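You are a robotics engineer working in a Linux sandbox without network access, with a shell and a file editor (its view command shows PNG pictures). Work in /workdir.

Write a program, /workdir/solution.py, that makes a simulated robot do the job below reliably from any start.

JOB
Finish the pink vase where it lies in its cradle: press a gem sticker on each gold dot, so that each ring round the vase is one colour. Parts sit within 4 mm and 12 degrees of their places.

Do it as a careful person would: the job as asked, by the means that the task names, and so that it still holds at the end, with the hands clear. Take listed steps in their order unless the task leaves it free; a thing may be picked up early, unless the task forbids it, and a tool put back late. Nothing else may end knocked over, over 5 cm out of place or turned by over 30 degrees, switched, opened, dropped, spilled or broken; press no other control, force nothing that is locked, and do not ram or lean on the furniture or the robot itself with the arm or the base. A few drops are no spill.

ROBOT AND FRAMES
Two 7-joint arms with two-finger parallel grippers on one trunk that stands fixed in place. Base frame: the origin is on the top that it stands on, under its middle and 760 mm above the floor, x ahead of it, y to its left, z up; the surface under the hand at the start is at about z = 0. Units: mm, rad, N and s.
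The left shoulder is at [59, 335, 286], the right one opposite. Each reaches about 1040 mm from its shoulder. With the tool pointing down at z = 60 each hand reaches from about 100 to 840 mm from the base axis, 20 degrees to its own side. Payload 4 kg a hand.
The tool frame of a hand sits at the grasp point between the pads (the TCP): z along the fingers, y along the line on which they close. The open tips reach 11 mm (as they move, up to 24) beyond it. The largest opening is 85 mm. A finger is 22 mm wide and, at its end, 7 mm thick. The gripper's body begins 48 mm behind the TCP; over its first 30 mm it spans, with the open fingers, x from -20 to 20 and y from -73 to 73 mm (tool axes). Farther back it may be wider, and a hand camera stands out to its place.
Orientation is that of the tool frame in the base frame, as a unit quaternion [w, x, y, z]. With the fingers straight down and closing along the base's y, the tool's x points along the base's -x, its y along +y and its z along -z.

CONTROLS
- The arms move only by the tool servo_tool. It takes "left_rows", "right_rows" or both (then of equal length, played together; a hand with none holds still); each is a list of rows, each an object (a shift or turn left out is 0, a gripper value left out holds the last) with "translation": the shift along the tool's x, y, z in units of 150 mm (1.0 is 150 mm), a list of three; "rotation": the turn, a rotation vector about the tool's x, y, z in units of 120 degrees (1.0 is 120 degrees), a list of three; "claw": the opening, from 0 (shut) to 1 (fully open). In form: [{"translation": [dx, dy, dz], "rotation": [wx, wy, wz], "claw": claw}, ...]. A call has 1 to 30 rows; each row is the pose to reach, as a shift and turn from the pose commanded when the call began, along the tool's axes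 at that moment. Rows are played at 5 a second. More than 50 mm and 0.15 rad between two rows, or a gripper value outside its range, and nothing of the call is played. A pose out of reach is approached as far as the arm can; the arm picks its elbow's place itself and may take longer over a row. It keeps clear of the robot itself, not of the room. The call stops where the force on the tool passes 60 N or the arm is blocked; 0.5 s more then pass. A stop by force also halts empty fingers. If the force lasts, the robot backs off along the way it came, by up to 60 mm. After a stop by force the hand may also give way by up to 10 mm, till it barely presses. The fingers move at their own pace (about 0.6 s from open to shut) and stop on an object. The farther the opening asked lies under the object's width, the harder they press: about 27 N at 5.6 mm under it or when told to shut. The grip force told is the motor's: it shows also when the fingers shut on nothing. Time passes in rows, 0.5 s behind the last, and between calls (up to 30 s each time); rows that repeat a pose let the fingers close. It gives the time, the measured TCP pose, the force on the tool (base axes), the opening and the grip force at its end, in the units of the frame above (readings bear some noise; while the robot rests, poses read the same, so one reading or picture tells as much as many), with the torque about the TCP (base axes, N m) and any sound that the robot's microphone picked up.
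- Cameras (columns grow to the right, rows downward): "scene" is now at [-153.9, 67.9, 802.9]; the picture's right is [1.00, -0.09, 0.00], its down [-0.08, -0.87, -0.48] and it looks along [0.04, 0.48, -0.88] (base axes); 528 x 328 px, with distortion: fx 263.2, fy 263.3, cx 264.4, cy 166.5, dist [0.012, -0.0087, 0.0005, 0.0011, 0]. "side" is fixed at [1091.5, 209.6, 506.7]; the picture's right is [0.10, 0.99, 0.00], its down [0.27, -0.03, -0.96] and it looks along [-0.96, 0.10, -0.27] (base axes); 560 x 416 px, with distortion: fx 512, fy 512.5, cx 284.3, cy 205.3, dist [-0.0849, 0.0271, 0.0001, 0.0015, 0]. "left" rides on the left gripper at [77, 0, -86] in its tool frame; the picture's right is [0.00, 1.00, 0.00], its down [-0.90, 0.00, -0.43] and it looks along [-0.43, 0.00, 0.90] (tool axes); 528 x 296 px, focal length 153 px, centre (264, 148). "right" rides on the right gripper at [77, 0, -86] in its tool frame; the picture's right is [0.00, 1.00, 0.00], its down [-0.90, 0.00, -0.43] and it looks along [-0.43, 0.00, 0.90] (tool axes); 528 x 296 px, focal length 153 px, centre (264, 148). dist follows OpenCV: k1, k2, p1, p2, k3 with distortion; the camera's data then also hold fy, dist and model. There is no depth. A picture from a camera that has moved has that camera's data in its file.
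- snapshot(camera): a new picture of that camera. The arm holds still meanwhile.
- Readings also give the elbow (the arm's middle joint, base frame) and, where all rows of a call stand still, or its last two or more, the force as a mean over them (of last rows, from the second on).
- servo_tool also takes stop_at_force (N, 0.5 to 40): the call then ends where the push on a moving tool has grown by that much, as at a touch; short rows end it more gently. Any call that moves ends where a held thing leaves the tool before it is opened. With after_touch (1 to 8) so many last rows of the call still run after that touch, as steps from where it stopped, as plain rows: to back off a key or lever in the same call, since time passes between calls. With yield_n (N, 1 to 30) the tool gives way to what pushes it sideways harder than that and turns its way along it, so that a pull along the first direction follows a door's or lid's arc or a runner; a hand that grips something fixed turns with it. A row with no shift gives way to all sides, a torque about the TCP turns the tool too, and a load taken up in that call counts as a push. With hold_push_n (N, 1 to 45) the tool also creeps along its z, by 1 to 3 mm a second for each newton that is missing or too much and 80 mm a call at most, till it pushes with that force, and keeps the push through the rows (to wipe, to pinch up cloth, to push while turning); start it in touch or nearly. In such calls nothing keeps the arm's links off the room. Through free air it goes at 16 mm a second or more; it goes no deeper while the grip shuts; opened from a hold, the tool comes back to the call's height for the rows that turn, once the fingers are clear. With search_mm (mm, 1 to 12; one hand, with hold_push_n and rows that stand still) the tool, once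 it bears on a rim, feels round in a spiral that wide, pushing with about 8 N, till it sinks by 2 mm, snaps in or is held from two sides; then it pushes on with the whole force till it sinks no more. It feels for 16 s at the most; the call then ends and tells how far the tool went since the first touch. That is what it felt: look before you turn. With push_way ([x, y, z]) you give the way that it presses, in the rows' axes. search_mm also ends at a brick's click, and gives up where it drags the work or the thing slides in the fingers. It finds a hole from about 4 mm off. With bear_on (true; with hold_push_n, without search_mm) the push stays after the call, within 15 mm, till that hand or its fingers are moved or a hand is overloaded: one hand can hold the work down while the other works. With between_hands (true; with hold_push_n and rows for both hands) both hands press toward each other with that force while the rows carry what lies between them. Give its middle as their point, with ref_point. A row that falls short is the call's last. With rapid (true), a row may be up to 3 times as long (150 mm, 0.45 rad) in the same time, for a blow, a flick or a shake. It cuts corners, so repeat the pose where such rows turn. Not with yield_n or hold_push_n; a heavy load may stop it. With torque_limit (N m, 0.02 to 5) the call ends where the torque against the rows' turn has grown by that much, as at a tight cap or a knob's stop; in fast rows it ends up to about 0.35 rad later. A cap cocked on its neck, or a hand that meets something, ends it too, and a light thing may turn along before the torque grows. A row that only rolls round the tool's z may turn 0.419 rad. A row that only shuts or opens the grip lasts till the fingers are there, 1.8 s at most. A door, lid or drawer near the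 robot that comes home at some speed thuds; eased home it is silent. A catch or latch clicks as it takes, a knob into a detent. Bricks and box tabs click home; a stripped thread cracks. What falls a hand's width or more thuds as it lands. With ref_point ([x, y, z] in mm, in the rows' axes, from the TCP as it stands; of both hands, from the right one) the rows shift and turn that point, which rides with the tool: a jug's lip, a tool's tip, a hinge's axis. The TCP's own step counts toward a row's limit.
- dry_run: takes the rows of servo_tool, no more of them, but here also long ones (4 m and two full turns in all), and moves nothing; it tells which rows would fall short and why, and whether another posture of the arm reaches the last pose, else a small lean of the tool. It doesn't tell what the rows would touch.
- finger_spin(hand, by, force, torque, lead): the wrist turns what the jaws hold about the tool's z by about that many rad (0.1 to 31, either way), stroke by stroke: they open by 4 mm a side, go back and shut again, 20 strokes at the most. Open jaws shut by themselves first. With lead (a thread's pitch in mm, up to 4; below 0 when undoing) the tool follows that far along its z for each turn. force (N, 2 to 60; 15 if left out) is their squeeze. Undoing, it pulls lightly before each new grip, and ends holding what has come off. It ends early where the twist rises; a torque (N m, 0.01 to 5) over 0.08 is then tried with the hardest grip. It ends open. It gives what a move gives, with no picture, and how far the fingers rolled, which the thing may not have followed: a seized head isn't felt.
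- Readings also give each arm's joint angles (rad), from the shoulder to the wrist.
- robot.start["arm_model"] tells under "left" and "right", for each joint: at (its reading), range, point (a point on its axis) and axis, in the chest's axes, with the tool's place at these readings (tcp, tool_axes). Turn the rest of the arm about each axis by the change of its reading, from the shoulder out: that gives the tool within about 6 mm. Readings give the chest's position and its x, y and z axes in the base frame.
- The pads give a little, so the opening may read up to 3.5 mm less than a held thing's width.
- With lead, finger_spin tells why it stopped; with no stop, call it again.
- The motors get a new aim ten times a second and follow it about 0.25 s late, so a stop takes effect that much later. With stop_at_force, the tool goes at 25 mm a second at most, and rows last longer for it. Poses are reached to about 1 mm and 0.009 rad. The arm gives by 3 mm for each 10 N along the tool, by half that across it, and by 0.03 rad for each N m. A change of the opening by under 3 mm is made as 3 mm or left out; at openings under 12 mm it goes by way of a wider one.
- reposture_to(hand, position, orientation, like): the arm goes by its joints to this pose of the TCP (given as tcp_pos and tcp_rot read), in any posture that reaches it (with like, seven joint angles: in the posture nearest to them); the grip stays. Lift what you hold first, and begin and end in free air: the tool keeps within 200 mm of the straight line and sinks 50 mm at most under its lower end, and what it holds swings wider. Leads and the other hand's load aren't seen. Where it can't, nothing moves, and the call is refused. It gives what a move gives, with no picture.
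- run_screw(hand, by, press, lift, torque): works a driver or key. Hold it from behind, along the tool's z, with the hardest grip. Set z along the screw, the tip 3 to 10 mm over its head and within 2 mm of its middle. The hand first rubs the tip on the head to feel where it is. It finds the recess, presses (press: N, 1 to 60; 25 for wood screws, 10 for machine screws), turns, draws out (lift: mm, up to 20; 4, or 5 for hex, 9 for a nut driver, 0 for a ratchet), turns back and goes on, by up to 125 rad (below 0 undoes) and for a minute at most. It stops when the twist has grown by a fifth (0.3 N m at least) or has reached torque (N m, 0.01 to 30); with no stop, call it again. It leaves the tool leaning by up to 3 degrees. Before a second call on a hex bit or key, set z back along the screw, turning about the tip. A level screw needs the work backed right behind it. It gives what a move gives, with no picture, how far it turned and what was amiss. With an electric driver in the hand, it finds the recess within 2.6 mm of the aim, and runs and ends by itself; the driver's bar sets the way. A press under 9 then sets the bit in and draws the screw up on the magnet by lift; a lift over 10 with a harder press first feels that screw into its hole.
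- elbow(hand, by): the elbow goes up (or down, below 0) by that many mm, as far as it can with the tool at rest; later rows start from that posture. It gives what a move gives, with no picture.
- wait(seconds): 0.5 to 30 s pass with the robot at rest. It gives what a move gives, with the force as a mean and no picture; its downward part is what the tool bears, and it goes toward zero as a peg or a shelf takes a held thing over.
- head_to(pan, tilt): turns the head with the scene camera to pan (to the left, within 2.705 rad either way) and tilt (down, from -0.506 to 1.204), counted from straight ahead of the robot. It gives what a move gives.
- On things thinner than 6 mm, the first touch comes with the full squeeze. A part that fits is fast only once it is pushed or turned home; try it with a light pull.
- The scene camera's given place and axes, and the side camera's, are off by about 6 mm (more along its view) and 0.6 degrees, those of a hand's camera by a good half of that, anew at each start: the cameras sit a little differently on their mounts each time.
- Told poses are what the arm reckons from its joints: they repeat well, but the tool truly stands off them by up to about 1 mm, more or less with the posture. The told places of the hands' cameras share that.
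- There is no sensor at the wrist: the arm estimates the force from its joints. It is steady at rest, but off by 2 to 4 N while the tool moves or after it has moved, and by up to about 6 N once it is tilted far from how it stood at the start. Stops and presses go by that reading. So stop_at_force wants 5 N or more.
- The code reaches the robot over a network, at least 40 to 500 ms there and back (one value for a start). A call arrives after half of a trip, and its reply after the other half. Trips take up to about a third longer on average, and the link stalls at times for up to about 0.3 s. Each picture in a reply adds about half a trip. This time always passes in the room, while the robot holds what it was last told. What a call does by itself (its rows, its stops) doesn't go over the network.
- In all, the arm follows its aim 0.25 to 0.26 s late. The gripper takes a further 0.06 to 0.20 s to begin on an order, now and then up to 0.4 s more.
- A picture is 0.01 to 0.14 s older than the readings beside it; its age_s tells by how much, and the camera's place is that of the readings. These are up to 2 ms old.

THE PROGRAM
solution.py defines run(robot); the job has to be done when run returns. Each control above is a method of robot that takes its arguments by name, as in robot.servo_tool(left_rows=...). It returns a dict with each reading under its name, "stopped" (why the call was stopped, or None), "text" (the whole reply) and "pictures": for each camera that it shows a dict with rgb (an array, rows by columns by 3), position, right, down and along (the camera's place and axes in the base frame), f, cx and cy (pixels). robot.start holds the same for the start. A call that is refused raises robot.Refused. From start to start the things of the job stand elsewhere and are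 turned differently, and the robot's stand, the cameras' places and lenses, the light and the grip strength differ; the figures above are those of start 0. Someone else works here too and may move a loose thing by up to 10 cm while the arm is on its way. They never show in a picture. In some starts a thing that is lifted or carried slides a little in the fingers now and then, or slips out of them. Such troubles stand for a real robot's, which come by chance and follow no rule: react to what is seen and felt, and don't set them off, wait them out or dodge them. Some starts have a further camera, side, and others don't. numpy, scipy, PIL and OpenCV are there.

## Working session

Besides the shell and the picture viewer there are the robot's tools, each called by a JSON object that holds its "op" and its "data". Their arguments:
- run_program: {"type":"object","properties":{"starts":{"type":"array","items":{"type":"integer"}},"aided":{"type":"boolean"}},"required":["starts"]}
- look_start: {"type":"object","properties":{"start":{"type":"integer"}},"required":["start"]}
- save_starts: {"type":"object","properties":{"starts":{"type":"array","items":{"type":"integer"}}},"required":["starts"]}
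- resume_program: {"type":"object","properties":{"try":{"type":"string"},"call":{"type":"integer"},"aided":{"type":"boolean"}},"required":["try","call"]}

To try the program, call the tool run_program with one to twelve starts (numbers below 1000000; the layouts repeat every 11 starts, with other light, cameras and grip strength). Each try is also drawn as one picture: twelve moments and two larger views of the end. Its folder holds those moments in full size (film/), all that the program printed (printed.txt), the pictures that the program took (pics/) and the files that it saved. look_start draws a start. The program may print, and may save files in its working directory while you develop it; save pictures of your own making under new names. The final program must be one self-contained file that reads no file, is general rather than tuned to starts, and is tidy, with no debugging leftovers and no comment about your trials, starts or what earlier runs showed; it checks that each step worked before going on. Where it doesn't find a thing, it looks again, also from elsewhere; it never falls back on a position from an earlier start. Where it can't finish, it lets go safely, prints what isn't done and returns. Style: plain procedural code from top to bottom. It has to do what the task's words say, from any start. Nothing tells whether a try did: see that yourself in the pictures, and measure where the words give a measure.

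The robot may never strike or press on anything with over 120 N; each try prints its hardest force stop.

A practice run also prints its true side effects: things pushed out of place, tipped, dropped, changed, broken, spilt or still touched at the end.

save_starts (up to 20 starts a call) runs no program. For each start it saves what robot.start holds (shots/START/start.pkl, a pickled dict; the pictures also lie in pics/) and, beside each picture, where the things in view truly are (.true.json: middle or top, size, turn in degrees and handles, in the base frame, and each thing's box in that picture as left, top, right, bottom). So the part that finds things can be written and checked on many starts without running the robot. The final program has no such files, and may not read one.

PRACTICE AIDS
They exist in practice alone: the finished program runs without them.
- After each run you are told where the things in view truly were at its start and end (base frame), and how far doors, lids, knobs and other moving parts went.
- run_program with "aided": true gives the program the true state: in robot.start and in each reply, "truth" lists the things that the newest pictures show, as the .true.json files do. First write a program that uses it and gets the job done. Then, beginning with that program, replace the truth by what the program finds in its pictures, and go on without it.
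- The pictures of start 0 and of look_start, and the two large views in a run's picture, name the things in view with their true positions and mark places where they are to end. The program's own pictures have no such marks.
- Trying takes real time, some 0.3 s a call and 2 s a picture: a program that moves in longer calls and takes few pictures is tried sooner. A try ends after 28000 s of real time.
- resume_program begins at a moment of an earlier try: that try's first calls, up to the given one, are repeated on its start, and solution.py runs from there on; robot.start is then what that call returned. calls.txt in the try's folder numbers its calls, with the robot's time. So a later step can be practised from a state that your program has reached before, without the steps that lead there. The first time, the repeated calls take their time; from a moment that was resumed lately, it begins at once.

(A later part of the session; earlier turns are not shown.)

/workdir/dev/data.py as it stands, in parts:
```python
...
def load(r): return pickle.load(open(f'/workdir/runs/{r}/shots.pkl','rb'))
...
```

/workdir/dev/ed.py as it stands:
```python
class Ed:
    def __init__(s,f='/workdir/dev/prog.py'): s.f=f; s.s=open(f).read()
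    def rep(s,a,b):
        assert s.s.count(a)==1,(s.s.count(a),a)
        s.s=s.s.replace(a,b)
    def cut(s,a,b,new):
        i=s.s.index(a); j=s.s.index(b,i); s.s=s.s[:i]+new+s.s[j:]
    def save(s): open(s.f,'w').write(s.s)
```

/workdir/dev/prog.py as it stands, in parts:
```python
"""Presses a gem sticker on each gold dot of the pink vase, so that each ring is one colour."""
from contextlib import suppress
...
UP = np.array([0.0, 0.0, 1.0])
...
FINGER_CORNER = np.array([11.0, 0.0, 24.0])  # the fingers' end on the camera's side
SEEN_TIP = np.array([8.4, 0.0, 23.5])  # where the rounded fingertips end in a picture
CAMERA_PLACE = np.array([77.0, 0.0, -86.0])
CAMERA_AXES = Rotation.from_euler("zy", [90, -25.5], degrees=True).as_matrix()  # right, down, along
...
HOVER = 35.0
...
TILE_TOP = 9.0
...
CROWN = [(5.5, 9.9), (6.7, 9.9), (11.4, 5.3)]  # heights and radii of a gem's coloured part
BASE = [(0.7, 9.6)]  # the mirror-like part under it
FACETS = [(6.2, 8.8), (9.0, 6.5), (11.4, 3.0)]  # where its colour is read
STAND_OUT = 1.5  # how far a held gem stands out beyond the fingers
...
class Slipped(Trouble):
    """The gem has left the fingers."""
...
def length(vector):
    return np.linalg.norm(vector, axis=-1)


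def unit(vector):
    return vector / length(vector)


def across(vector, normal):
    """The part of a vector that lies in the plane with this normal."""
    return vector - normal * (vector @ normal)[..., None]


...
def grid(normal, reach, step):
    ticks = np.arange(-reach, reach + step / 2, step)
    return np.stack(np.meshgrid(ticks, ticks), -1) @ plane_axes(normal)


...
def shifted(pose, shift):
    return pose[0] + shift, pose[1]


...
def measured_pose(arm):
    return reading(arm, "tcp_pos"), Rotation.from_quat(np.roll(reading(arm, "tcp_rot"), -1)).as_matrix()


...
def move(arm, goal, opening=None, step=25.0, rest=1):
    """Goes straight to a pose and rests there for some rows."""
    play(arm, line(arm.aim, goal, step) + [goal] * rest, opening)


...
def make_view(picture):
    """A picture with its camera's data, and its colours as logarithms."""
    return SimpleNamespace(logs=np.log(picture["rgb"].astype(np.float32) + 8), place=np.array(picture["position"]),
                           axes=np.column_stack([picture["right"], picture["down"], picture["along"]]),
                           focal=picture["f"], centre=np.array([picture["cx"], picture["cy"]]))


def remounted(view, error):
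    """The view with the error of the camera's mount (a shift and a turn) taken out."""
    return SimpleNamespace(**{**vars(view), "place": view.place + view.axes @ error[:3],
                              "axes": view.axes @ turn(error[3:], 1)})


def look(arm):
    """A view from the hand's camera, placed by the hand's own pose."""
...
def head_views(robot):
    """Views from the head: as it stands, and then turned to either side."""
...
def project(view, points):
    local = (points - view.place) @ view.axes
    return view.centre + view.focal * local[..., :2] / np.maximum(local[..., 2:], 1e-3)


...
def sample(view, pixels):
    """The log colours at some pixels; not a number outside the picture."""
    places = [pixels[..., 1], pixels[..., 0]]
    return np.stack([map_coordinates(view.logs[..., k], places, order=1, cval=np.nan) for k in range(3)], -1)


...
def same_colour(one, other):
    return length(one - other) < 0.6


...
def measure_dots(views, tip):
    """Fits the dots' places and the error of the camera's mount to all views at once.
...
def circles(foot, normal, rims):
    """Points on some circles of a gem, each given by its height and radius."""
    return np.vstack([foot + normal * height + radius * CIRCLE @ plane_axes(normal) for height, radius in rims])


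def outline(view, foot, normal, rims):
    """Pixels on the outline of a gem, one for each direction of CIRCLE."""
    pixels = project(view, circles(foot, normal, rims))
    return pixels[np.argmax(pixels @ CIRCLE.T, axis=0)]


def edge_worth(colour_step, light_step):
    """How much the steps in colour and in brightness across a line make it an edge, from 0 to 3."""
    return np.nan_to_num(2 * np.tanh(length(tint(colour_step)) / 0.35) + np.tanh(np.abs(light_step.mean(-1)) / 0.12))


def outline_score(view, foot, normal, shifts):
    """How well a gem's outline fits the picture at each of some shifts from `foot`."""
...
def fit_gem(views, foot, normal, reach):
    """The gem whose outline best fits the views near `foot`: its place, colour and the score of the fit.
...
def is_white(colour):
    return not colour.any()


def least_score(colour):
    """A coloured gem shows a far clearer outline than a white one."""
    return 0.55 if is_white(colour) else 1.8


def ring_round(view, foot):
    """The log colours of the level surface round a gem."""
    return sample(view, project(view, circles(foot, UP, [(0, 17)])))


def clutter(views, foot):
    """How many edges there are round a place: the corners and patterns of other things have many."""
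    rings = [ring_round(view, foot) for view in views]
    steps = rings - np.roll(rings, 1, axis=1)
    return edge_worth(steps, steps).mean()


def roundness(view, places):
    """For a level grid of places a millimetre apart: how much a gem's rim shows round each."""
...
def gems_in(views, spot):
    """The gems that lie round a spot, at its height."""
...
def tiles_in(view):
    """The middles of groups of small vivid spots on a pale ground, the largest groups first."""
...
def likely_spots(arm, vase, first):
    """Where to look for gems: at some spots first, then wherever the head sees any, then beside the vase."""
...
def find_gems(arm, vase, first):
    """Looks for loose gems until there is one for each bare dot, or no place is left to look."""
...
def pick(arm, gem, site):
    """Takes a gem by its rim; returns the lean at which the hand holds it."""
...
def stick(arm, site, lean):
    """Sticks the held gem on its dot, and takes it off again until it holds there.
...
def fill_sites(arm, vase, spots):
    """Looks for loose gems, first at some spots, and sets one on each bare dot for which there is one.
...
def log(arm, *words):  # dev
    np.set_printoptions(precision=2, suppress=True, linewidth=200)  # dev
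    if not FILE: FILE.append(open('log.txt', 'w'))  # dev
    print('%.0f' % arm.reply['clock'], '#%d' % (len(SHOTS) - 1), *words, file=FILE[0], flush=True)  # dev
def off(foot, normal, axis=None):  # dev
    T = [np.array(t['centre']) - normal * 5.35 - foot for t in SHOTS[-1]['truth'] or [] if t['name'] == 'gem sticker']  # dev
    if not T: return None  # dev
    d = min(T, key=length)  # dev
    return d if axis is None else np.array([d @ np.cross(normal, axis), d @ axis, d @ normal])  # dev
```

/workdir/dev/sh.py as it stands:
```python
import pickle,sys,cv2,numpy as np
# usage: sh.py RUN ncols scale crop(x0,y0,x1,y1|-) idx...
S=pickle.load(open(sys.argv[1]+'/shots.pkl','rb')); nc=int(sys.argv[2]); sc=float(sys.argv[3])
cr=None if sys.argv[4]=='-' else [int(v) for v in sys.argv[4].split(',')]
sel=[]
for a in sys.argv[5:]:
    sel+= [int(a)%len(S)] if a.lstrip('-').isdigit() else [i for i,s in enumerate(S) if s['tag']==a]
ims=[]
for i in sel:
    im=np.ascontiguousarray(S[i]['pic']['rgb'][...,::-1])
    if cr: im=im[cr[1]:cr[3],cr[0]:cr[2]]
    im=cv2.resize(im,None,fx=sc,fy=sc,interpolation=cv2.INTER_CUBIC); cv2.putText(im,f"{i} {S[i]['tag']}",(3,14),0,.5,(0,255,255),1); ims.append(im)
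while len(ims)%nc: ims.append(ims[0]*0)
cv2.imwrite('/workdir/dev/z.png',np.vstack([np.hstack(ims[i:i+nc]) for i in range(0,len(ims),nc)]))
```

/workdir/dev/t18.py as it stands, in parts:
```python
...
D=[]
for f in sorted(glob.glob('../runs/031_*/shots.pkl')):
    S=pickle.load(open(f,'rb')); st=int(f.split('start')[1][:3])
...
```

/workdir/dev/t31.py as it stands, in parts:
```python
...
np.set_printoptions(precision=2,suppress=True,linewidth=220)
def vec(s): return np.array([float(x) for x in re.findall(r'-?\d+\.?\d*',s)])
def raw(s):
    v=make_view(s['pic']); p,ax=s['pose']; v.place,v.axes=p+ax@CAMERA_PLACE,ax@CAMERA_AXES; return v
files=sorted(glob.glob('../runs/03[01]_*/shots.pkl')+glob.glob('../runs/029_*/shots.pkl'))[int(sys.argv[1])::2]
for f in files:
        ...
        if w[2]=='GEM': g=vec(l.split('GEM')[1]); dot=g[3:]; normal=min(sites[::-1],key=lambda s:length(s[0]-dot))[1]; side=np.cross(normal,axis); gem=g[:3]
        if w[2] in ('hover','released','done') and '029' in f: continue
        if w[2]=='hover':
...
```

```bash
cd /workdir/dev; sed -i "s/and '029' in f: continue/and '031' not in f: continue/; s/sorted(glob.glob('..\/runs\/03\[01\]_\*\/shots.pkl')+glob.glob('..\/runs\/029_\*\/shots.pkl'))/sorted(glob.glob('..\/runs\/03[01]_*\/shots.pkl'))/" t31.py; (python t31.py 0 > o0.txt 2>&1 &  python t31.py 1 > o1.txt 2>&1; wait); cat o0.txt o1.txt | cut -c1-260; python sh.py ../runs/029_start104 3 1 - 11 12 13; grep -E " (spot|gem) " ../runs/029_start104/log.txt | head -14
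```

```text
030_start101 stuck max 0.0 slid [] done score 9.00 meas 0.0 true 0.0 hover white [] col 9.00 0.0
030_start106 stuck max 0.0 slid [] done score 9.00 meas 0.0 true 0.0 hover white [] col 9.00 0.0
030_start108 stuck max 0.0 slid [] done score 9.00 meas 0.0 true 0.0 hover white [] col 9.00 0.0
030_start114 stuck max 0.0 slid [] done score 9.00 meas 0.0 true 0.0 hover white [] col 9.00 0.0
031_start116 stuck max 1.6 slid [] done score 1.16 meas 3.9 true 2.8 hover white [1.01 0.5  0.74 1.33 0.78 0.63 0.76 2.47] col 2.21 0.7
031_start118 stuck max 1.1 slid [] done score 1.34 meas 2.6 true 2.7 hover white [0.96 1.52 0.99 0.57] col 2.54 0.6
031_start120 stuck max 1.0 slid [] done score 1.35 meas 1.9 true 1.8 hover white [0.97 0.42 0.83 1.84] col 2.36 0.8
031_start122 stuck max 0.9 slid [] done score 1.42 meas 3.1 true 3.0 hover white [1.04 1.69 0.99 1.09] col 2.58 1.7
031_start124 stuck max 1.1 slid [] done score 1.48 meas 3.0 true 1.8 hover white [0.98 0.76 0.99 1.23] col 2.35 1.1 
     spot#10 miss [array([ 40., 120.,  14.])] false [] odd []
030_start104 stuck max 0.0 slid [] done score 9.00 meas 0.0 true 0.0 hover white [] col 9.00 0.0
030_start107 stuck max 0.0 slid [] done score 9.00 meas 0.0 true 0.0 hover white [] col 9.00 0.0
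030_start113 stuck max 0.0 slid [] done score 9.00 meas 0.0 true 0.0 hover white [] col 9.00 0.0
031_start115 stuck max 0.5 slid [4.46] done score 1.55 meas 2.4 true 2.3 hover white [0.92 6.43 0.99 0.83] col 2.35 0.9
031_start117 stuck max 1.0 slid [] done score 1.39 meas 2.1 true 2.0 hover white [1.   0.94 0.88 0.55] col 2.39 1.6
031_start119 stuck max 1.2 slid [5.28] done score 1.35 meas 1.9 true 1.9 hover white [0.76 4.36] col 2.41 1.5
031_start121 stuck max 1.1 slid [] done score 1.51 meas 2.3 true 2.5 hover white [0.97 3.93 0.93 2.07] col 2.45 1.2
031_start123 stuck max 0.3 slid [5.4] done score 2.62 meas 2.5 true 2.2 hover white [1.07 0.95 1.06 0.77 1.09 0.8  1.03 1.05 1.04 0.54 1.06 0.69] col 2.47 0.9
031_start125 stuck max 0.7 slid [5.47 5.57] done score 1.32 meas 2.2 true 2.3 hover white [0.96 1.85 0.92 0.59] col 2.39 1.1
48 #7 spot [ 102.49 -744.21   16.  ]
59 #10 gem [ 147.99 -719.21    9.  ] [0.59 0.81] 2.85 0.15
59 #10 gem [ 100.99 -769.21    9.  ] [-0.85 -0.53] 2.84 0.17
59 #10 gem [ 147.99 -769.21    9.  ] [-0.84 -0.55] 2.83 0.21
59 #10 gem [  53.99 -719.21    9.  ] [-0.86 -0.51] 2.83 0.14
59 #10 gem [  53.49 -769.21    9.  ] [0.57 0.82] 2.74 0.11
59 #10 gem [ 100.49 -719.21    9.  ] [ 0.08 -0.14] 0.96 0.16
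59 #10 spot [  46.34 -206.23   16.  ]
85 #13 gem [  81.34 -229.23    9.  ] [0.59 0.81] 2.87 0.25
85 #13 gem [  99.34 -182.73    9.  ] [-0.83  0.56] 2.72 0.17
85 #13 gem [  37.84 -212.73    9.  ] [-0.78  0.62] 2.67 0.17
85 #13 gem [  -6.16 -196.23    9.  ] [-0.78  0.63] 2.62 0.16
85 #13 gem [  55.84 -165.73    9.  ] [ 0.11 -0.15] 0.72 0.20
85 #13 gem [   1.84 -128.23    9.  ] [ 0.09 -0.18] 0.70 0.33
```

View /workdir/dev/z.png

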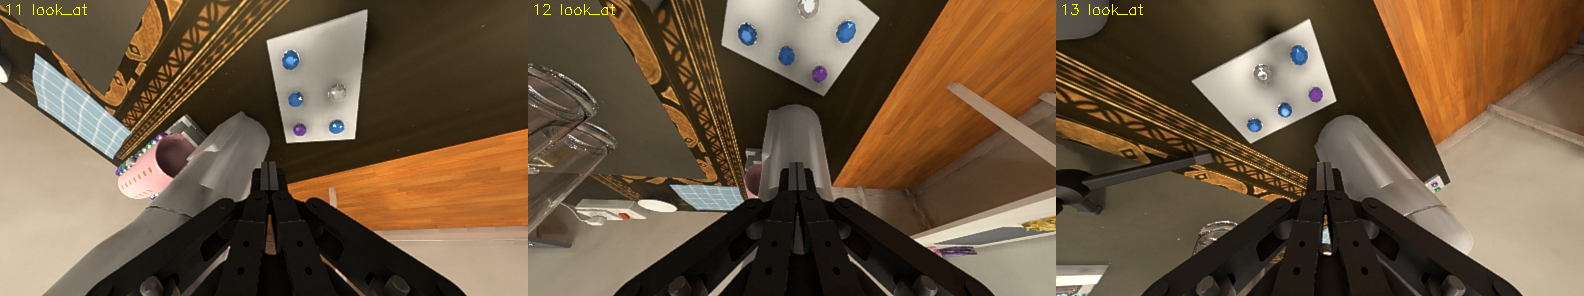

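```bash
cd /workdir/dev; cat > t32.py <<'E'
import pickle,glob,re,numpy as np,sys,cv2
import prog as P
from prog import *
np.set_printoptions(precision=2,suppress=True,linewidth=220)
def vec(s): return np.array([float(x) for x in re.findall(r'-?\d+\.?\d*',s)])
def raw(s):
    v=make_view(s['pic']); p,ax=s['pose']; v.place,v.axes=p+ax@CAMERA_PLACE,ax@CAMERA_AXES; return v
W=[]
for f in sorted(glob.glob('../runs/03[01]_*/shots.pkl')+glob.glob('../runs/029_*/shots.pkl')):
    S=pickle.load(open(f,'rb')); L=open(f.replace('shots.pkl','log.txt')).read().split('\n')
    fine=[l for l in L if ' fine ' in l]
    if not fine or not S[0].get('truth'): continue
    n=int(fine[0].split()[1][1:]); p,ax=S[n]['pose']
    dots,err=measure_dots([raw(s) for s in S[n-5:n+1]],p+ax@SEEN_TIP)
    V=lambda i: remounted(raw(S[i]),err)
    T=lambda i: np.array([t['centre'] for t in S[i]['truth'] if t['name']=='gem sticker']).reshape(-1,3)
    surveys=[]; seen=[]
    for l in L:
        w=l.split()
        if len(w)<3 or w[1][0]!='#': continue
        i=int(w[1][1:])
        if w[2]=='spot': surveys.append((vec(l.split('spot')[1]),i))
        if w[2]=='hover' and float(l.split('lean')[0].split()[-1])<1.7:
            C=T(i); place,axes=S[i]['pose']; c=C[np.argmin(length(C-(place+axes@FINGER_CORNER-UP*35)))]
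            if any(length(c-o)<5 for o in seen) or c[2]>20: continue
            seen.append(c); k=min(surveys,key=lambda s:length(s[0]-c))[1]
            W.append(dict(run=f.split('/')[2],view=V(i),rgb=S[i]['pic']['rgb'],true=np.array([c[0],c[1],9.]),survey=[V(j) for j in (k+1,k+2,k+3)],out=unit(across(axes[:,0],UP))))
pickle.dump(W,open('whites.pkl','wb')); print(len(W))
E
python t32.py; cat > t33.py <<'E'
import pickle,numpy as np,cv2
from prog import *
W=pickle.load(open('whites.pkl','rb')); ims=[]
for w in W:
    v=w['view']; g=fit_gem([v],w['true'],UP,7); e=g.foot-w['true']
    if length(e)<1.9: continue
    u=project(v,w['true']+UP*6).astype(int); k=5
    im=cv2.resize(np.ascontiguousarray(w['rgb'][u[1]-25:u[1]+25,u[0]-25:u[0]+25,::-1]),None,fx=k,fy=k,interpolation=cv2.INTER_CUBIC); clean=im.copy()
    for foot,col in ((w['true'],(0,255,0)),(g.foot,(0,0,255))):
        for p in outline(v,foot,UP,CROWN+BASE): cv2.circle(im,tuple(((p-u+25.5)*k).astype(int)),1,col,-1)
    cv2.putText(im,w['run'][-3:]+' %.1f'%length(e),(3,14),0,.5,(0,255,255),1); ims.append(np.vstack([clean,im]))
print(len(ims)); cv2.imwrite('z.png',np.hstack(ims[:7]))
E
python t33.py
```

```text
21
3
```

View /workdir/dev/z.png

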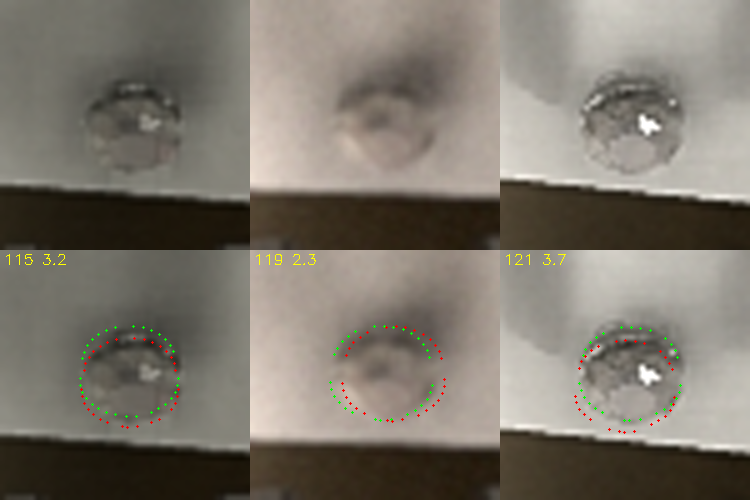

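```bash
cd /workdir/dev; cat > t34.py <<'E'
import pickle,numpy as np,cv2
from prog import *
np.set_printoptions(precision=1,suppress=True,linewidth=220)
W=pickle.load(open('whites.pkl','rb'))
def fit(views,foot,reach,sig=None,k=20):
    sh=grid(UP,reach,0.5).reshape(-1,3); s=np.mean([outline_score(v,foot,UP,sh) for v in views],0)
    return foot+np.average(sh,0,np.exp(k*s/s.max()-(0 if sig is None else 0.5*(length(sh)/sig)**2)))
R={}
for w in W:
    show=[v for v in w['survey'] if np.isfinite(ring_round(v,w['true'])).all()]
    gs=gems_in(w['survey'],w['true']+[7.3,11.6,0]); gs=[g for g in gs if length(g.foot-w['true'])<8]
    if not gs: print('none',w['run'],len(show)); continue
    s=gs[0].foot
    E=dict(survey=s,hover7=fit([w['view']],s,7),hover3=fit([w['view']],s,3),prior2=fit([w['view']],s,7,2),prior15=fit([w['view']],s,7,1.5),prior1=fit([w['view']],s,7,1),all4=fit(show+[w['view']],s,7),all4w=fit(show+[w['view']]*2,s,7))
    for k,v in E.items(): R.setdefault(k,[]).append([(v-w['true'])@np.cross(UP,w['out']),(v-w['true'])@w['out']])
for k,v in R.items(): v=np.array(v); print('%-8s'%k,v.mean(0).round(2),'rms %.2f %.2f'%tuple(np.sqrt((v**2).mean(0))),v[:,1])
E
python t34.py
```

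```text
survey   [0.1 0.2] rms 0.57 0.57 [-0.4  0.6  0.5  0.1  0.1 -0.6  0.6  0.   1.7  0.2  0.6  0.5 -1.  -0.6  0.   0.4 -0.   0.2  0.4  0.   0.4]
hover7   [-0.1 -0.7] rms 0.80 1.63 [-5.2  0.8 -0.4  0.2 -0.6 -0.3 -0.8  0.5  2.8 -0.4 -1.8 -2.4 -2.  -1.3  0.2 -0.7 -0.6 -0.7 -1.1 -1.   0.4]
hover3   [-0.2 -0.4] rms 0.60 0.90 [-1.9  0.8 -0.4 -0.1 -0.3 -0.6 -0.3  0.5  1.5 -0.4 -1.  -0.3 -1.9 -1.3  0.2 -0.7 -0.4 -0.5 -1.2 -0.6  0.4]
prior2   [-0.1 -0.3] rms 0.56 0.82 [-1.8  0.8 -0.3 -0.2 -0.3 -0.6 -0.3  0.4  1.3 -0.3 -0.8 -0.2 -1.9 -1.2  0.3 -0.6 -0.3 -0.5 -1.  -0.6  0.5]
prior15  [-0.1 -0.3] rms 0.53 0.76 [-1.7  0.8 -0.2 -0.3 -0.3 -0.6 -0.2  0.4  1.1 -0.3 -0.5 -0.1 -1.8 -1.1  0.3 -0.5 -0.3 -0.4 -0.9 -0.6  0.6]
prior1   [-0.1 -0.2] rms 0.50 0.68 [-1.5  0.7 -0.1 -0.3 -0.2 -0.6 -0.1  0.4  1.  -0.2 -0.1  0.1 -1.7 -0.9  0.3 -0.3 -0.2 -0.3 -0.6 -0.5  0.6]
all4     [-0.   0.1] rms 0.50 0.56 [-0.9  0.7  0.4  0.3  0.1 -0.7  0.3  0.1  1.3  0.2  0.4  0.3 -1.2 -0.8  0.1  0.3 -0.2  0.1  0.1 -0.2  0.5]
all4w    [-0.1 -0.1] rms 0.50 0.59 [-1.2  0.8  0.1  0.2 -0.1 -0.7  0.1  0.2  1.3  0.1  0.1  0.2 -1.4 -1.   0.2  0.1 -0.3 -0.  -0.1 -0.3  0.4]
```

```bash
cd /workdir/dev; cat > t35.py <<'E'
import pickle,glob,re,numpy as np,sys
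from prog import *
np.set_printoptions(precision=0,suppress=True,linewidth=220)
def vec(s): return np.array([float(x) for x in re.findall(r'-?\d+\.?\d*',s)])
for f in sorted(glob.glob('../runs/031_*/shots.pkl')):
    S=pickle.load(open(f,'rb')); L=open(f.replace('shots.pkl','log.txt')).read().split('\n')
    for l in [l for l in L if ' spot ' in l][:2]:
        i=int(l.split()[1][1:]); spot=vec(l.split('spot')[1])
        if abs(spot[1])>330: continue
        views=[remounted(make_view(S[k]['pic']),S[k]['mount']) for k in (i+1,i+2,i+3)]
        C=np.unique(np.array([t['centre'] for k in (i+1,i+2,i+3) for t in S[k]['truth'] if t['name']=='gem sticker']),axis=0); C=C[(C[:,2]<20)&(abs(C[:,1])<330)]
        print(f.split('/')[2],'spot',spot[:2],'mid',(C.min(0)+C.max(0))[:2]/2,'top row',np.array([project(v,C)[:,1].min() for v in views]),'low row',np.array([project(v,C)[:,1].max() for v in views]),'lean',np.array([np.degrees(np.arccos(-S[k]['pose'][1][2,2])) for k in (i+1,i+2,i+3)]),'cam',*[v.place for v in views])
E
python t35.py; grep -E " (spot|TROUBLE) " ../runs/031_start124/log.txt
```

```text
031_start115 spot [  49. -199.] mid [  46. -198.] top row [69. 66. 68.] low row [133. 112. 132.] lean [17. 14. 17.] cam [ -17. -152.  224.] [  40. -122.  236.] [ 101. -138.  223.]
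031_start116 spot [ 95. 196.] mid [ 90. 200.] top row [82. 80. 75.] low row [142. 123. 136.] lean [16. 13. 16.] cam [170. 158. 224.] [116. 119. 236.] [ 48. 126. 223.]
031_start117 spot [ 28. 217.] mid [ 46. 212.] top row [69. 45. 66.] low row [121. 106. 142.] lean [22. 18. 22.] cam [ 66. 149. 212.] [  7. 145. 224.] [-40. 180. 213.]
031_start118 spot [  65. -197.] mid [  62. -181.] top row [63. 53. 55.] low row [129. 100. 129.] lean [17. 14. 17.] cam [   8. -140.  224.] [  67. -121.  238.] [ 125. -146.  224.]
031_start119 spot [  88. -201.] mid [  80. -186.] top row [51. 47. 58.] low row [122.  98. 134.] lean [17. 14. 17.] cam [  42. -141.  217.] [ 101. -130.  229.] [ 153. -162.  216.]
031_start120 spot [ 91. 206.] mid [ 99. 204.] top row [50. 62. 75.] low row [130. 112. 123.] lean [18. 15. 18.] cam [161. 168. 219.] [110. 133. 231.] [ 48. 139. 219.]
031_start121 spot [ 73. 214.] mid [ 54. 186.] top row [84. 25. 29.] low row [136.  95. 125.] lean [22. 18. 22.] cam [139. 159. 207.] [ 79. 131. 219.] [ 16. 150. 210.]
031_start122 spot [  62. -169.] mid [  62. -168.] top row [83. 65. 81.] low row [127. 130. 146.] lean [10.  7. 10.] cam [   7. -125.  228.] [  64. -105.  244.] [ 120. -128.  229.]
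031_start123 spot [ 71. 188.] mid [ 78. 172.] top row [76. 59. 58.] low row [129.  99. 137.] lean [15. 11. 15.] cam [131. 148. 221.] [ 78. 122. 235.] [ 21. 136. 220.]
031_start124 spot [ 71. 209.] mid [ 48. 168.] top row [72. -2. 18.] low row [125.  91. 115.] lean [19. 16. 19.] cam [135. 162. 213.] [ 79. 134. 225.] [ 19. 149. 214.]
031_start125 spot [  62. -180.] mid [  64. -188.] top row [100.  80.  71.] low row [143. 120. 145.] lean [13. 10. 13.] cam [   5. -132.  223.] [  64. -110.  236.] [ 123. -135.  223.]
51 #7 spot [ 91.58 752.52  16.  ]
63 #10 spot [ 71.44 208.59  16.  ]
89 #13 spot [ 18.08 163.3   16.  ]
329 #32 TROUBLE the gem did not stay on the vase
373 #40 spot [ 79.58 717.52   9.  ]
384 #43 spot [124.4 505.8 159.3]
401 #46 spot [ 54.65 191.59  16.  ]
```

```bash
cd /workdir/dev; cat > t36.py <<'E'
import pickle,numpy as np,cv2
from prog import *
np.set_printoptions(precision=2,suppress=True,linewidth=220)
W=pickle.load(open('whites.pkl','rb')); A=[];B=[];E=[]
for w in W:
    s=[g for g in gems_in(w['survey'],w['true']+[7.3,11.6,0]) if length(g.foot-w['true'])<8][0].foot
    g=fit_gem([w['view']],s,UP,1.5); A.append(g.score); E.append([(g.foot-w['true'])@np.cross(UP,w['out']),(g.foot-w['true'])@w['out']])
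    side=np.cross(UP,w['out']); B.append([fit_gem([w['view']],s+d,UP,1.5).score for d in (side*25,-side*25,side*6,w['out']*6,-w['out']*6)])
print(np.array(A)); print(np.array(B).T); E=np.array(E); print(np.sqrt((E**2).mean(0)),abs(E).max(0))
E
python t36.py
```

```text
[0.83 0.99 1.01 0.73 0.97 0.88 0.96 0.99 0.76 0.97 0.83 0.9  0.94 1.04 0.98 1.07 1.05 0.99 0.99 0.97 0.92]
[[0.21 0.21 0.3  0.32 0.67 0.41 0.57 0.25 0.5  0.45 0.31 0.44 0.34 0.43 0.43 0.58 0.35 0.24 0.29 0.4  0.87]
 [0.41 0.26 0.59 0.54 0.14 0.43 0.5  0.27 0.24 0.64 0.95 0.2  0.77 0.45 0.21 0.17 0.4  0.52 0.59 0.5  0.34]
 [0.57 0.59 0.58 0.65 0.54 0.77 0.64 0.69 0.42 0.53 0.64 0.55 0.76 0.62 0.64 0.55 0.79 0.53 0.7  0.55 0.6 ]
 [0.65 0.66 0.66 0.67 0.68 0.59 0.66 0.64 0.62 0.65 0.62 0.69 0.66 0.64 0.72 0.61 0.71 0.66 0.63 0.66 0.65]
 [0.77 0.61 0.67 0.64 0.75 0.73 0.83 0.59 0.66 0.73 0.78 0.98 0.8  0.81 0.65 0.75 0.86 0.75 0.75 0.76 0.75]]
[0.51 0.75] [1.19 1.89]
```

```bash
cd /workdir/dev; cat > t37.py <<'E'
import pickle,glob,re,numpy as np,sys
from prog import *
np.set_printoptions(precision=2,suppress=True,linewidth=220)
def vec(s): return np.array([float(x) for x in re.findall(r'-?\d+\.?\d*',s)])
def raw(s):
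    v=make_view(s['pic']); p,ax=s['pose']; v.place,v.axes=p+ax@CAMERA_PLACE,ax@CAMERA_AXES; return v
SV=[]
for f in sorted(glob.glob('../runs/03[01]_*/shots.pkl')+glob.glob('../runs/029_*/shots.pkl')):
    S=pickle.load(open(f,'rb')); L=open(f.replace('shots.pkl','log.txt')).read().split('\n')
    fine=[l for l in L if ' fine ' in l]
    if not fine or not S[0].get('truth'): continue
    n=int(fine[0].split()[1][1:]); p,ax=S[n]['pose']
    dots,err=measure_dots([raw(s) for s in S[n-5:n+1]],p+ax@SEEN_TIP)
    for l in [l for l in L if ' spot ' in l][:8]:
        i=int(l.split()[1][1:]); spot=across(vec(l.split('spot')[1]),UP)
        if i+3>=len(S): continue
        C=np.unique(np.array([t['centre'] for k in (i+1,i+2,i+3) for t in S[k]['truth'] if t['name']=='gem sticker']).reshape(-1,3),axis=0)
        vs=[remounted(raw(S[k]),err) for k in (i+1,i+2,i+3)]
        for v in vs: v.logs=v.logs.astype(np.float16)
        SV.append(dict(run=f.split('/')[2],i=i,spot=spot,views=vs,C=C[C[:,2]<20]))
pickle.dump(SV,open('surveys.pkl','wb')); print(len(SV))
E
python t37.py; cat > t38.py <<'E'
import pickle,numpy as np,sys
import prog as P
from prog import *
np.set_printoptions(precision=2,suppress=True,linewidth=220)
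SV=pickle.load(open('surveys.pkl','rb'))[int(sys.argv[1])::2]
out=[]
for s in SV:
    views=s['views']
    for v in views: v.logs=v.logs.astype(np.float32)
    for z in (9,0):
        places=s['spot']+UP*z+grid(UP,130,1)
        score=np.mean([roundness(v,places) for v in views],0)
        peaks=(score==cv2.dilate(score,np.ones((17,17))))&(score>0.15)
        for place,r in zip(places[peaks],score[peaks]):
            sh=[v for v in views if np.isfinite(ring_round(v,place)).all()]
            if len(sh)<2: continue
            g=fit_gem(sh,place,UP,3.5)
            if g.score<0.5: continue
            d=length((s['C']-g.foot)[:,:2]).min() if len(s['C']) else 99
            ring=np.array([ring_round(v,g.foot) for v in sh])
            out.append(dict(run=s['run'],i=s['i'],z=z,foot=g.foot,score=g.score,edges=clutter(sh,g.foot),white=is_white(g.colour),d=d,n=len(sh),r=r,ground=np.nanmedian(ring.mean(-1)),inner=np.nanmean([sample(v,project(v,circles(g.foot,UP,FACETS))).mean() for v in sh])))
pickle.dump(out,open(f'cands{sys.argv[1]}.pkl','wb'))
E
(python t38.py 0 & python t38.py 1; wait); cat > t39.py <<'E'
import pickle,numpy as np
from prog import *
np.set_printoptions(precision=2,suppress=True,linewidth=220)
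C=pickle.load(open('cands0.pkl','rb'))+pickle.load(open('cands1.pkl','rb'))
Wt=[c for c in C if c['white']]
T=[c for c in Wt if c['z']==9 and c['d']<3]
f=lambda c:'%s #%d z%d %s score %.2f edges %.2f n %d r %.2f d %.1f ground %.2f in %.2f'%(c['run'][-3:],c['i'],c['z'],c['foot'][:2].round(),c['score'],c['edges'],c['n'],c['r'],c['d'],c['ground'],c['inner'])
print(len(T),'true whites; worst:'); [print('  ',f(c)) for c in sorted(T,key=lambda c:c['score']-c['edges'])[:8]]
print('margins',np.sort([c['score']-c['edges']-max([o['score']-o['edges'] for o in Wt if o['run']==c['run'] and o['i']==c['i'] and o['z']==0 and length(o['foot']-c['foot'])<18]+[-9]) for c in T])[:12])
F=[c for c in Wt if c['d']>15]; print('false'); [print('  ',f(c)) for c in sorted(F,key=lambda c:c['edges']/min(0.38,0.42*c['score']))[:8]]
F=[c for c in C if not c['white'] and c['d']>15]; print('false col'); [print('  ',f(c)) for c in sorted(F,key=lambda c:c['edges']-c['score'])[:3]]
F=[c for c in C if not c['white'] and c['d']<3 and c['z']==9]; print('true col'); [print('  ',f(c)) for c in sorted(F,key=lambda c:c['score']-c['edges'])[:4]]
E
python t39.py
```

```text
86
70 true whites; worst:
   106 #7 z9 [ 50. 186.] score 0.65 edges 0.19 n 2 r 0.23 d 2.9 ground 5.03 in 5.12
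   116 #10 z9 [ 85. 171.] score 0.68 edges 0.22 n 3 r 0.21 d 0.5 ground 5.23 in 5.19
   101 #10 z9 [ 83. 148.] score 0.74 edges 0.25 n 2 r 0.33 d 0.8 ground 5.01 in 5.11
   119 #10 z9 [  92. -151.] score 0.76 edges 0.23 n 3 r 0.39 d 1.6 ground 5.09 in 5.15
   101 #10 z9 [ 83. 147.] score 0.78 edges 0.24 n 2 r 0.32 d 0.5 ground 4.97 in 5.07
   106 #7 z9 [ 49. 186.] score 0.72 edges 0.19 n 2 r 0.27 d 2.3 ground 5.04 in 5.15
   125 #10 z9 [  59. -163.] score 0.79 edges 0.25 n 3 r 0.30 d 0.5 ground 4.94 in 4.97
   120 #10 z9 [ 86. 169.] score 0.80 edges 0.26 n 3 r 0.30 d 0.6 ground 5.11 in 5.00
margins [-0.03 -0.02 -0.02 -0.01 -0.01 -0.01 -0.01 -0.01  0.    0.    0.01  0.01]
false
   109 #10 z0 [133. 121.] score 1.03 edges 0.40 n 2 r 0.46 d 67.4 ground 3.96 in 5.18
   114 #10 z9 [  -5. -153.] score 1.18 edges 0.43 n 3 r 0.71 d 64.6 ground 4.29 in 5.22
   123 #73 z9 [101. 698.] score 1.29 edges 0.45 n 3 r 0.65 d 63.6 ground 4.39 in 5.36
   117 #41 z0 [127. 678.] score 0.76 edges 0.38 n 3 r 0.28 d 86.4 ground 5.33 in 5.35
   113 #16 z0 [253. 706.] score 0.77 edges 0.39 n 2 r 0.40 d 127.0 ground 5.05 in 4.97
   106 #7 z0 [116. 174.] score 0.98 edges 0.46 n 2 r 0.35 d 69.6 ground 4.40 in 5.18
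   106 #7 z9 [112. 173.] score 1.17 edges 0.46 n 2 r 0.56 d 65.6 ground 4.39 in 5.20
   117 #41 z9 [ 69. 687.] score 0.76 edges 0.39 n 3 r 0.31 d 43.3 ground 5.30 in 5.35
false col
   123 #51 z0 [166. 740.] score 2.37 edges 1.16 n 3 r 0.69 d 129.8 ground 4.08 in 4.16
   110 #7 z0 [164. 741.] score 2.26 edges 1.08 n 3 r 0.72 d 60.7 ground 3.76 in 3.79
   105 #7 z0 [166. 741.] score 2.23 edges 1.07 n 3 r 0.67 d 49.6 ground 3.83 in 3.98
true col
   110 #13 z9 [ 97. 230.] score 2.35 edges 0.42 n 3 r 1.38 d 0.9 ground 4.93 in 4.02
   111 #10 z9 [  23. -215.] score 2.22 edges 0.15 n 3 r 1.46 d 0.8 ground 5.07 in 4.69
   111 #10 z9 [  74. -121.] score 2.35 edges 0.25 n 2 r 1.58 d 0.8 ground 5.12 in 4.69
   111 #7 z9 [  40. -698.] score 2.26 edges 0.11 n 3 r 1.52 d 0.4 ground 5.44 in 4.99
```

```bash
cd /workdir/dev; cat >> t39.py <<'E'
print('edges of true whites',np.sort([c['edges'] for c in T])[-8:],np.sort([c['edges']/c['score'] for c in T])[-8:],'ground',np.sort([c['ground'] for c in C if c['d']<3 and c['z']==9])[:5])
print([f(c) for c in C if c['d']<3 and c['z']==0 and c['ground']<4.6])
E
python t39.py | tail -2
cat > e41.py <<'E'
from ed import Ed
e=Ed()
e.cut('def gems_in(','def tiles_in','''def gems_in(views, spot):
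    """The gems that lie round a spot, at its height; each is the surer the better its ground suits that height."""
    places = spot + grid(UP, 130, 1)
    score = np.mean([roundness(view, places) for view in views], axis=0)
    peaks = (score == cv2.dilate(score, np.ones((17, 17)))) & (score > 0.15)
    gems = []
    for place in places[peaks]:
        showing = [view for view in views if np.isfinite(ring_round(view, place)).all()]
        if len(showing) >= 2:
            gem = fit_gem(showing, place, UP, 3.5)
            rings = np.array([ring_round(view, gem.foot) for view in showing])
            edges, on_tile = clutter(rings), np.nanmedian(rings) > PALE
            gem.sureness = gem.score - edges + 0.3 * (on_tile == (spot[2] > 0))
            most_edges = min(0.37, 0.42 * gem.score) if is_white(gem.colour) else gem.score - 1.6
            if gem.score > least_score(gem.colour) and edges < most_edges:
                gems.append(gem)
    return gems


''')
e.cut('def clutter(','def roundness','''def clutter(rings):
    """How many edges there are on some rings round a place: the corners and patterns of other things have many."""
    steps = rings - np.roll(rings, 1, axis=1)
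    return edge_worth(steps, steps).mean()


''')
e.rep("key=lambda gem: gem.clarity + 0.15 * gem.foot[2] / TILE_TOP, reverse=True)","key=lambda gem: gem.sureness, reverse=True)")
e.rep("(gem.score, gem.clarity))  # dev","(gem.score, gem.sureness))  # dev")
e.rep("key=lambda gem: gem.clarity, reverse=True)","key=lambda gem: gem.sureness, reverse=True)")
e.rep("(ground.mean(-1) > 4.4)","(ground.mean(-1) > PALE)")
e.rep('''TILE_TOP = 9.0
''','''TILE_TOP = 9.0
''')
e.rep('''
ROUND = np.linspace''','''
PALE = 4.4  # the log brightness that parts the gems' tiles from the table
ROUND = np.linspace''')
e.cut('def likely_spots(','def find_gems','''def likely_spots(arm, vase, first, gems):
    """Where to look for gems: at some spots first, where the head sees any, by those found so far, by the vase."""
    yield from first
    for view in head_views(arm.robot):
        for spots in tiles_in(view):
            spots = spots[length(spots - vase.top) > 170]
            if len(spots):
                yield (spots.min(0) + spots.max(0)) / 2
    yield from [gem.foot for gem in gems]
    side = np.cross(UP, vase.sites[0].axis)
    yield from (vase.top + side * 135, vase.top - side * 135)


''')
e.rep("likely_spots(arm, vase, first):\n        if","likely_spots(arm, vase, first, gems):\n        if")
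e.rep('''returns the pose and lean to take it."""''','''returns the pose and lean to take it.

    A white gem shows too faintly in one view to be placed far from where the survey had it.
    """''')
e.rep("seen = fit_gem([look(arm)], gem.foot, UP, 7)","seen = fit_gem([look(arm)], gem.foot, UP, 1.5 if is_white(gem.colour) else 7)")
e.rep('''    for _ in range(4):
        pose, lean = hover_over_gem''','''    for _ in range(3):
        pose, lean = hover_over_gem''')
e.rep("(HOVER - STAND_OUT), site.normal, 7)","(HOVER - STAND_OUT), site.normal, 5)")
e.cut("        slide = (fit_gem([look(arm)]","            move(arm, shifted(pose, normal * 16))\n            settle",'''        near = look(arm)
        slide = (fit_gem([near], dot, normal, 7).foot - measured_pose(arm)[0]) @ side
        log(arm, 'released h %.1f slide %.1f' % (height, slide), 'true', off(dot, normal, site.axis))  # dev
        if abs(slide) < 2.5:
            move(arm, shifted(pose, normal * 16), step=6)
            move(arm, shifted(pose, normal * HOVER), rest=2)
            far = look(arm)
            gem = fit_gem([near, far], dot, normal, 6)
            log(arm, 'done %.1f %.1f %.2f' % ((gem.foot - dot) @ side, (gem.foot - dot) @ site.axis, fit_gem([far], gem.foot, normal, 1.5).score), 'true', off(dot, normal, site.axis))  # dev
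            if fit_gem([far], gem.foot, normal, 1.5).score < least_score(site.colour):
                raise Slipped("the gem did not stay on the vase")
            if length(gem.foot - dot) < 3.0 + 0.1 * attempt:
                return
''')
e.cut('def fill_sites(','def finish_vase','''def fill_sites(arm, vase, gems):
    """Sets a gem on each bare dot for which there is one."""
    for site in vase.sites:
        for gem in [gem for gem in gems if same_colour(gem.colour, site.colour)]:
            log(arm, 'GEM', gem.foot, site.dot)  # dev
            gems = [other for other in gems if other is not gem]
            try:
                lean = pick(arm, gem, site)
            except Missing as trouble:
                print(f"Left for later: {trouble}.")
                log(arm, 'TROUBLE', trouble)  # dev
                continue
            stick(arm, site, lean)
            break


''')
e.rep('''            fill_sites(arm, vase, spots)
''','''            gems = find_gems(arm, vase, spots)
            spots = [gem.foot for gem in gems] + spots
            fill_sites(arm, vase, gems)
''')
e.save()
E
python e41.py; sed -n '/^def finish_vase/,/^def run/p' prog.py
```

```text
edges of true whites [0.25 0.26 0.26 0.26 0.27 0.28 0.28 0.29] [0.31 0.31 0.31 0.32 0.33 0.33 0.33 0.33] ground [4.8  4.8  4.81 4.81 4.82]
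[]
def finish_vase(arm, vase):
    """Fills the bare dots and surveys the vase again until none is left; returns how many are still bare."""
    spots = []
    for _ in range(6):
        try:
            gems = find_gems(arm, vase, spots)
            spots = [gem.foot for gem in gems] + spots
            fill_sites(arm, vase, gems)
        except Trouble as trouble:
            print(f"Looking again: {trouble}.")
            log(arm, 'TROUBLE', trouble)  # dev
            spots.insert(0, measured_pose(arm)[0])
            let_go(arm)
        vase = survey_vase(arm, vase.top)
        if not vase.sites:
            break
    return len(vase.sites)


def run(robot):
```

```bash
cd /workdir/dev; sed -i 's/most_edges = min(0.37, 0.42/most_edges = min(0.35, 0.42/' prog.py; cat > chk.py <<'E'
import ast,sys,builtins
src=''.join(l for l in open('/workdir/dev/prog.py') if not l.rstrip().endswith('# dev')).rstrip()+'\n'
open('/workdir/dev/clean.py','w').write(src)
t=ast.parse(src)
top={n.name for n in t.body if isinstance(n,(ast.FunctionDef,ast.ClassDef))}|{x.id for n in t.body if isinstance(n,ast.Assign) for x in n.targets}|{a.asname or a.name for n in t.body if isinstance(n,(ast.Import,ast.ImportFrom)) for a in n.names}
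loads={n.id for n in ast.walk(t) if isinstance(n,ast.Name) and isinstance(n.ctx,ast.Load)}
print('unused',top-loads-{'run'})
for f in t.body:
    if isinstance(f,ast.FunctionDef):
        st={n.id for n in ast.walk(f) if isinstance(n,ast.Name) and isinstance(n.ctx,ast.Store)}|{n.arg for n in ast.walk(f) if isinstance(n,ast.arg)}|{n.name for n in ast.walk(f) if isinstance(n,(ast.FunctionDef,ast.ExceptHandler)) and n is not f}
        ld={n.id for n in ast.walk(f) if isinstance(n,ast.Name) and isinstance(n.ctx,ast.Load)}
        und=ld-st-top-set(dir(builtins)); un=st-ld-{'_',None}
        if und or un: print(f.name,'undefined',und,'unused',un)
print(len(src.split('\n')),'lines; longest',max(map(len,src.split('\n'))))
E
python chk.py; cp prog.py ../solution.py
```

```text
unused set()
933 lines; longest 128
```

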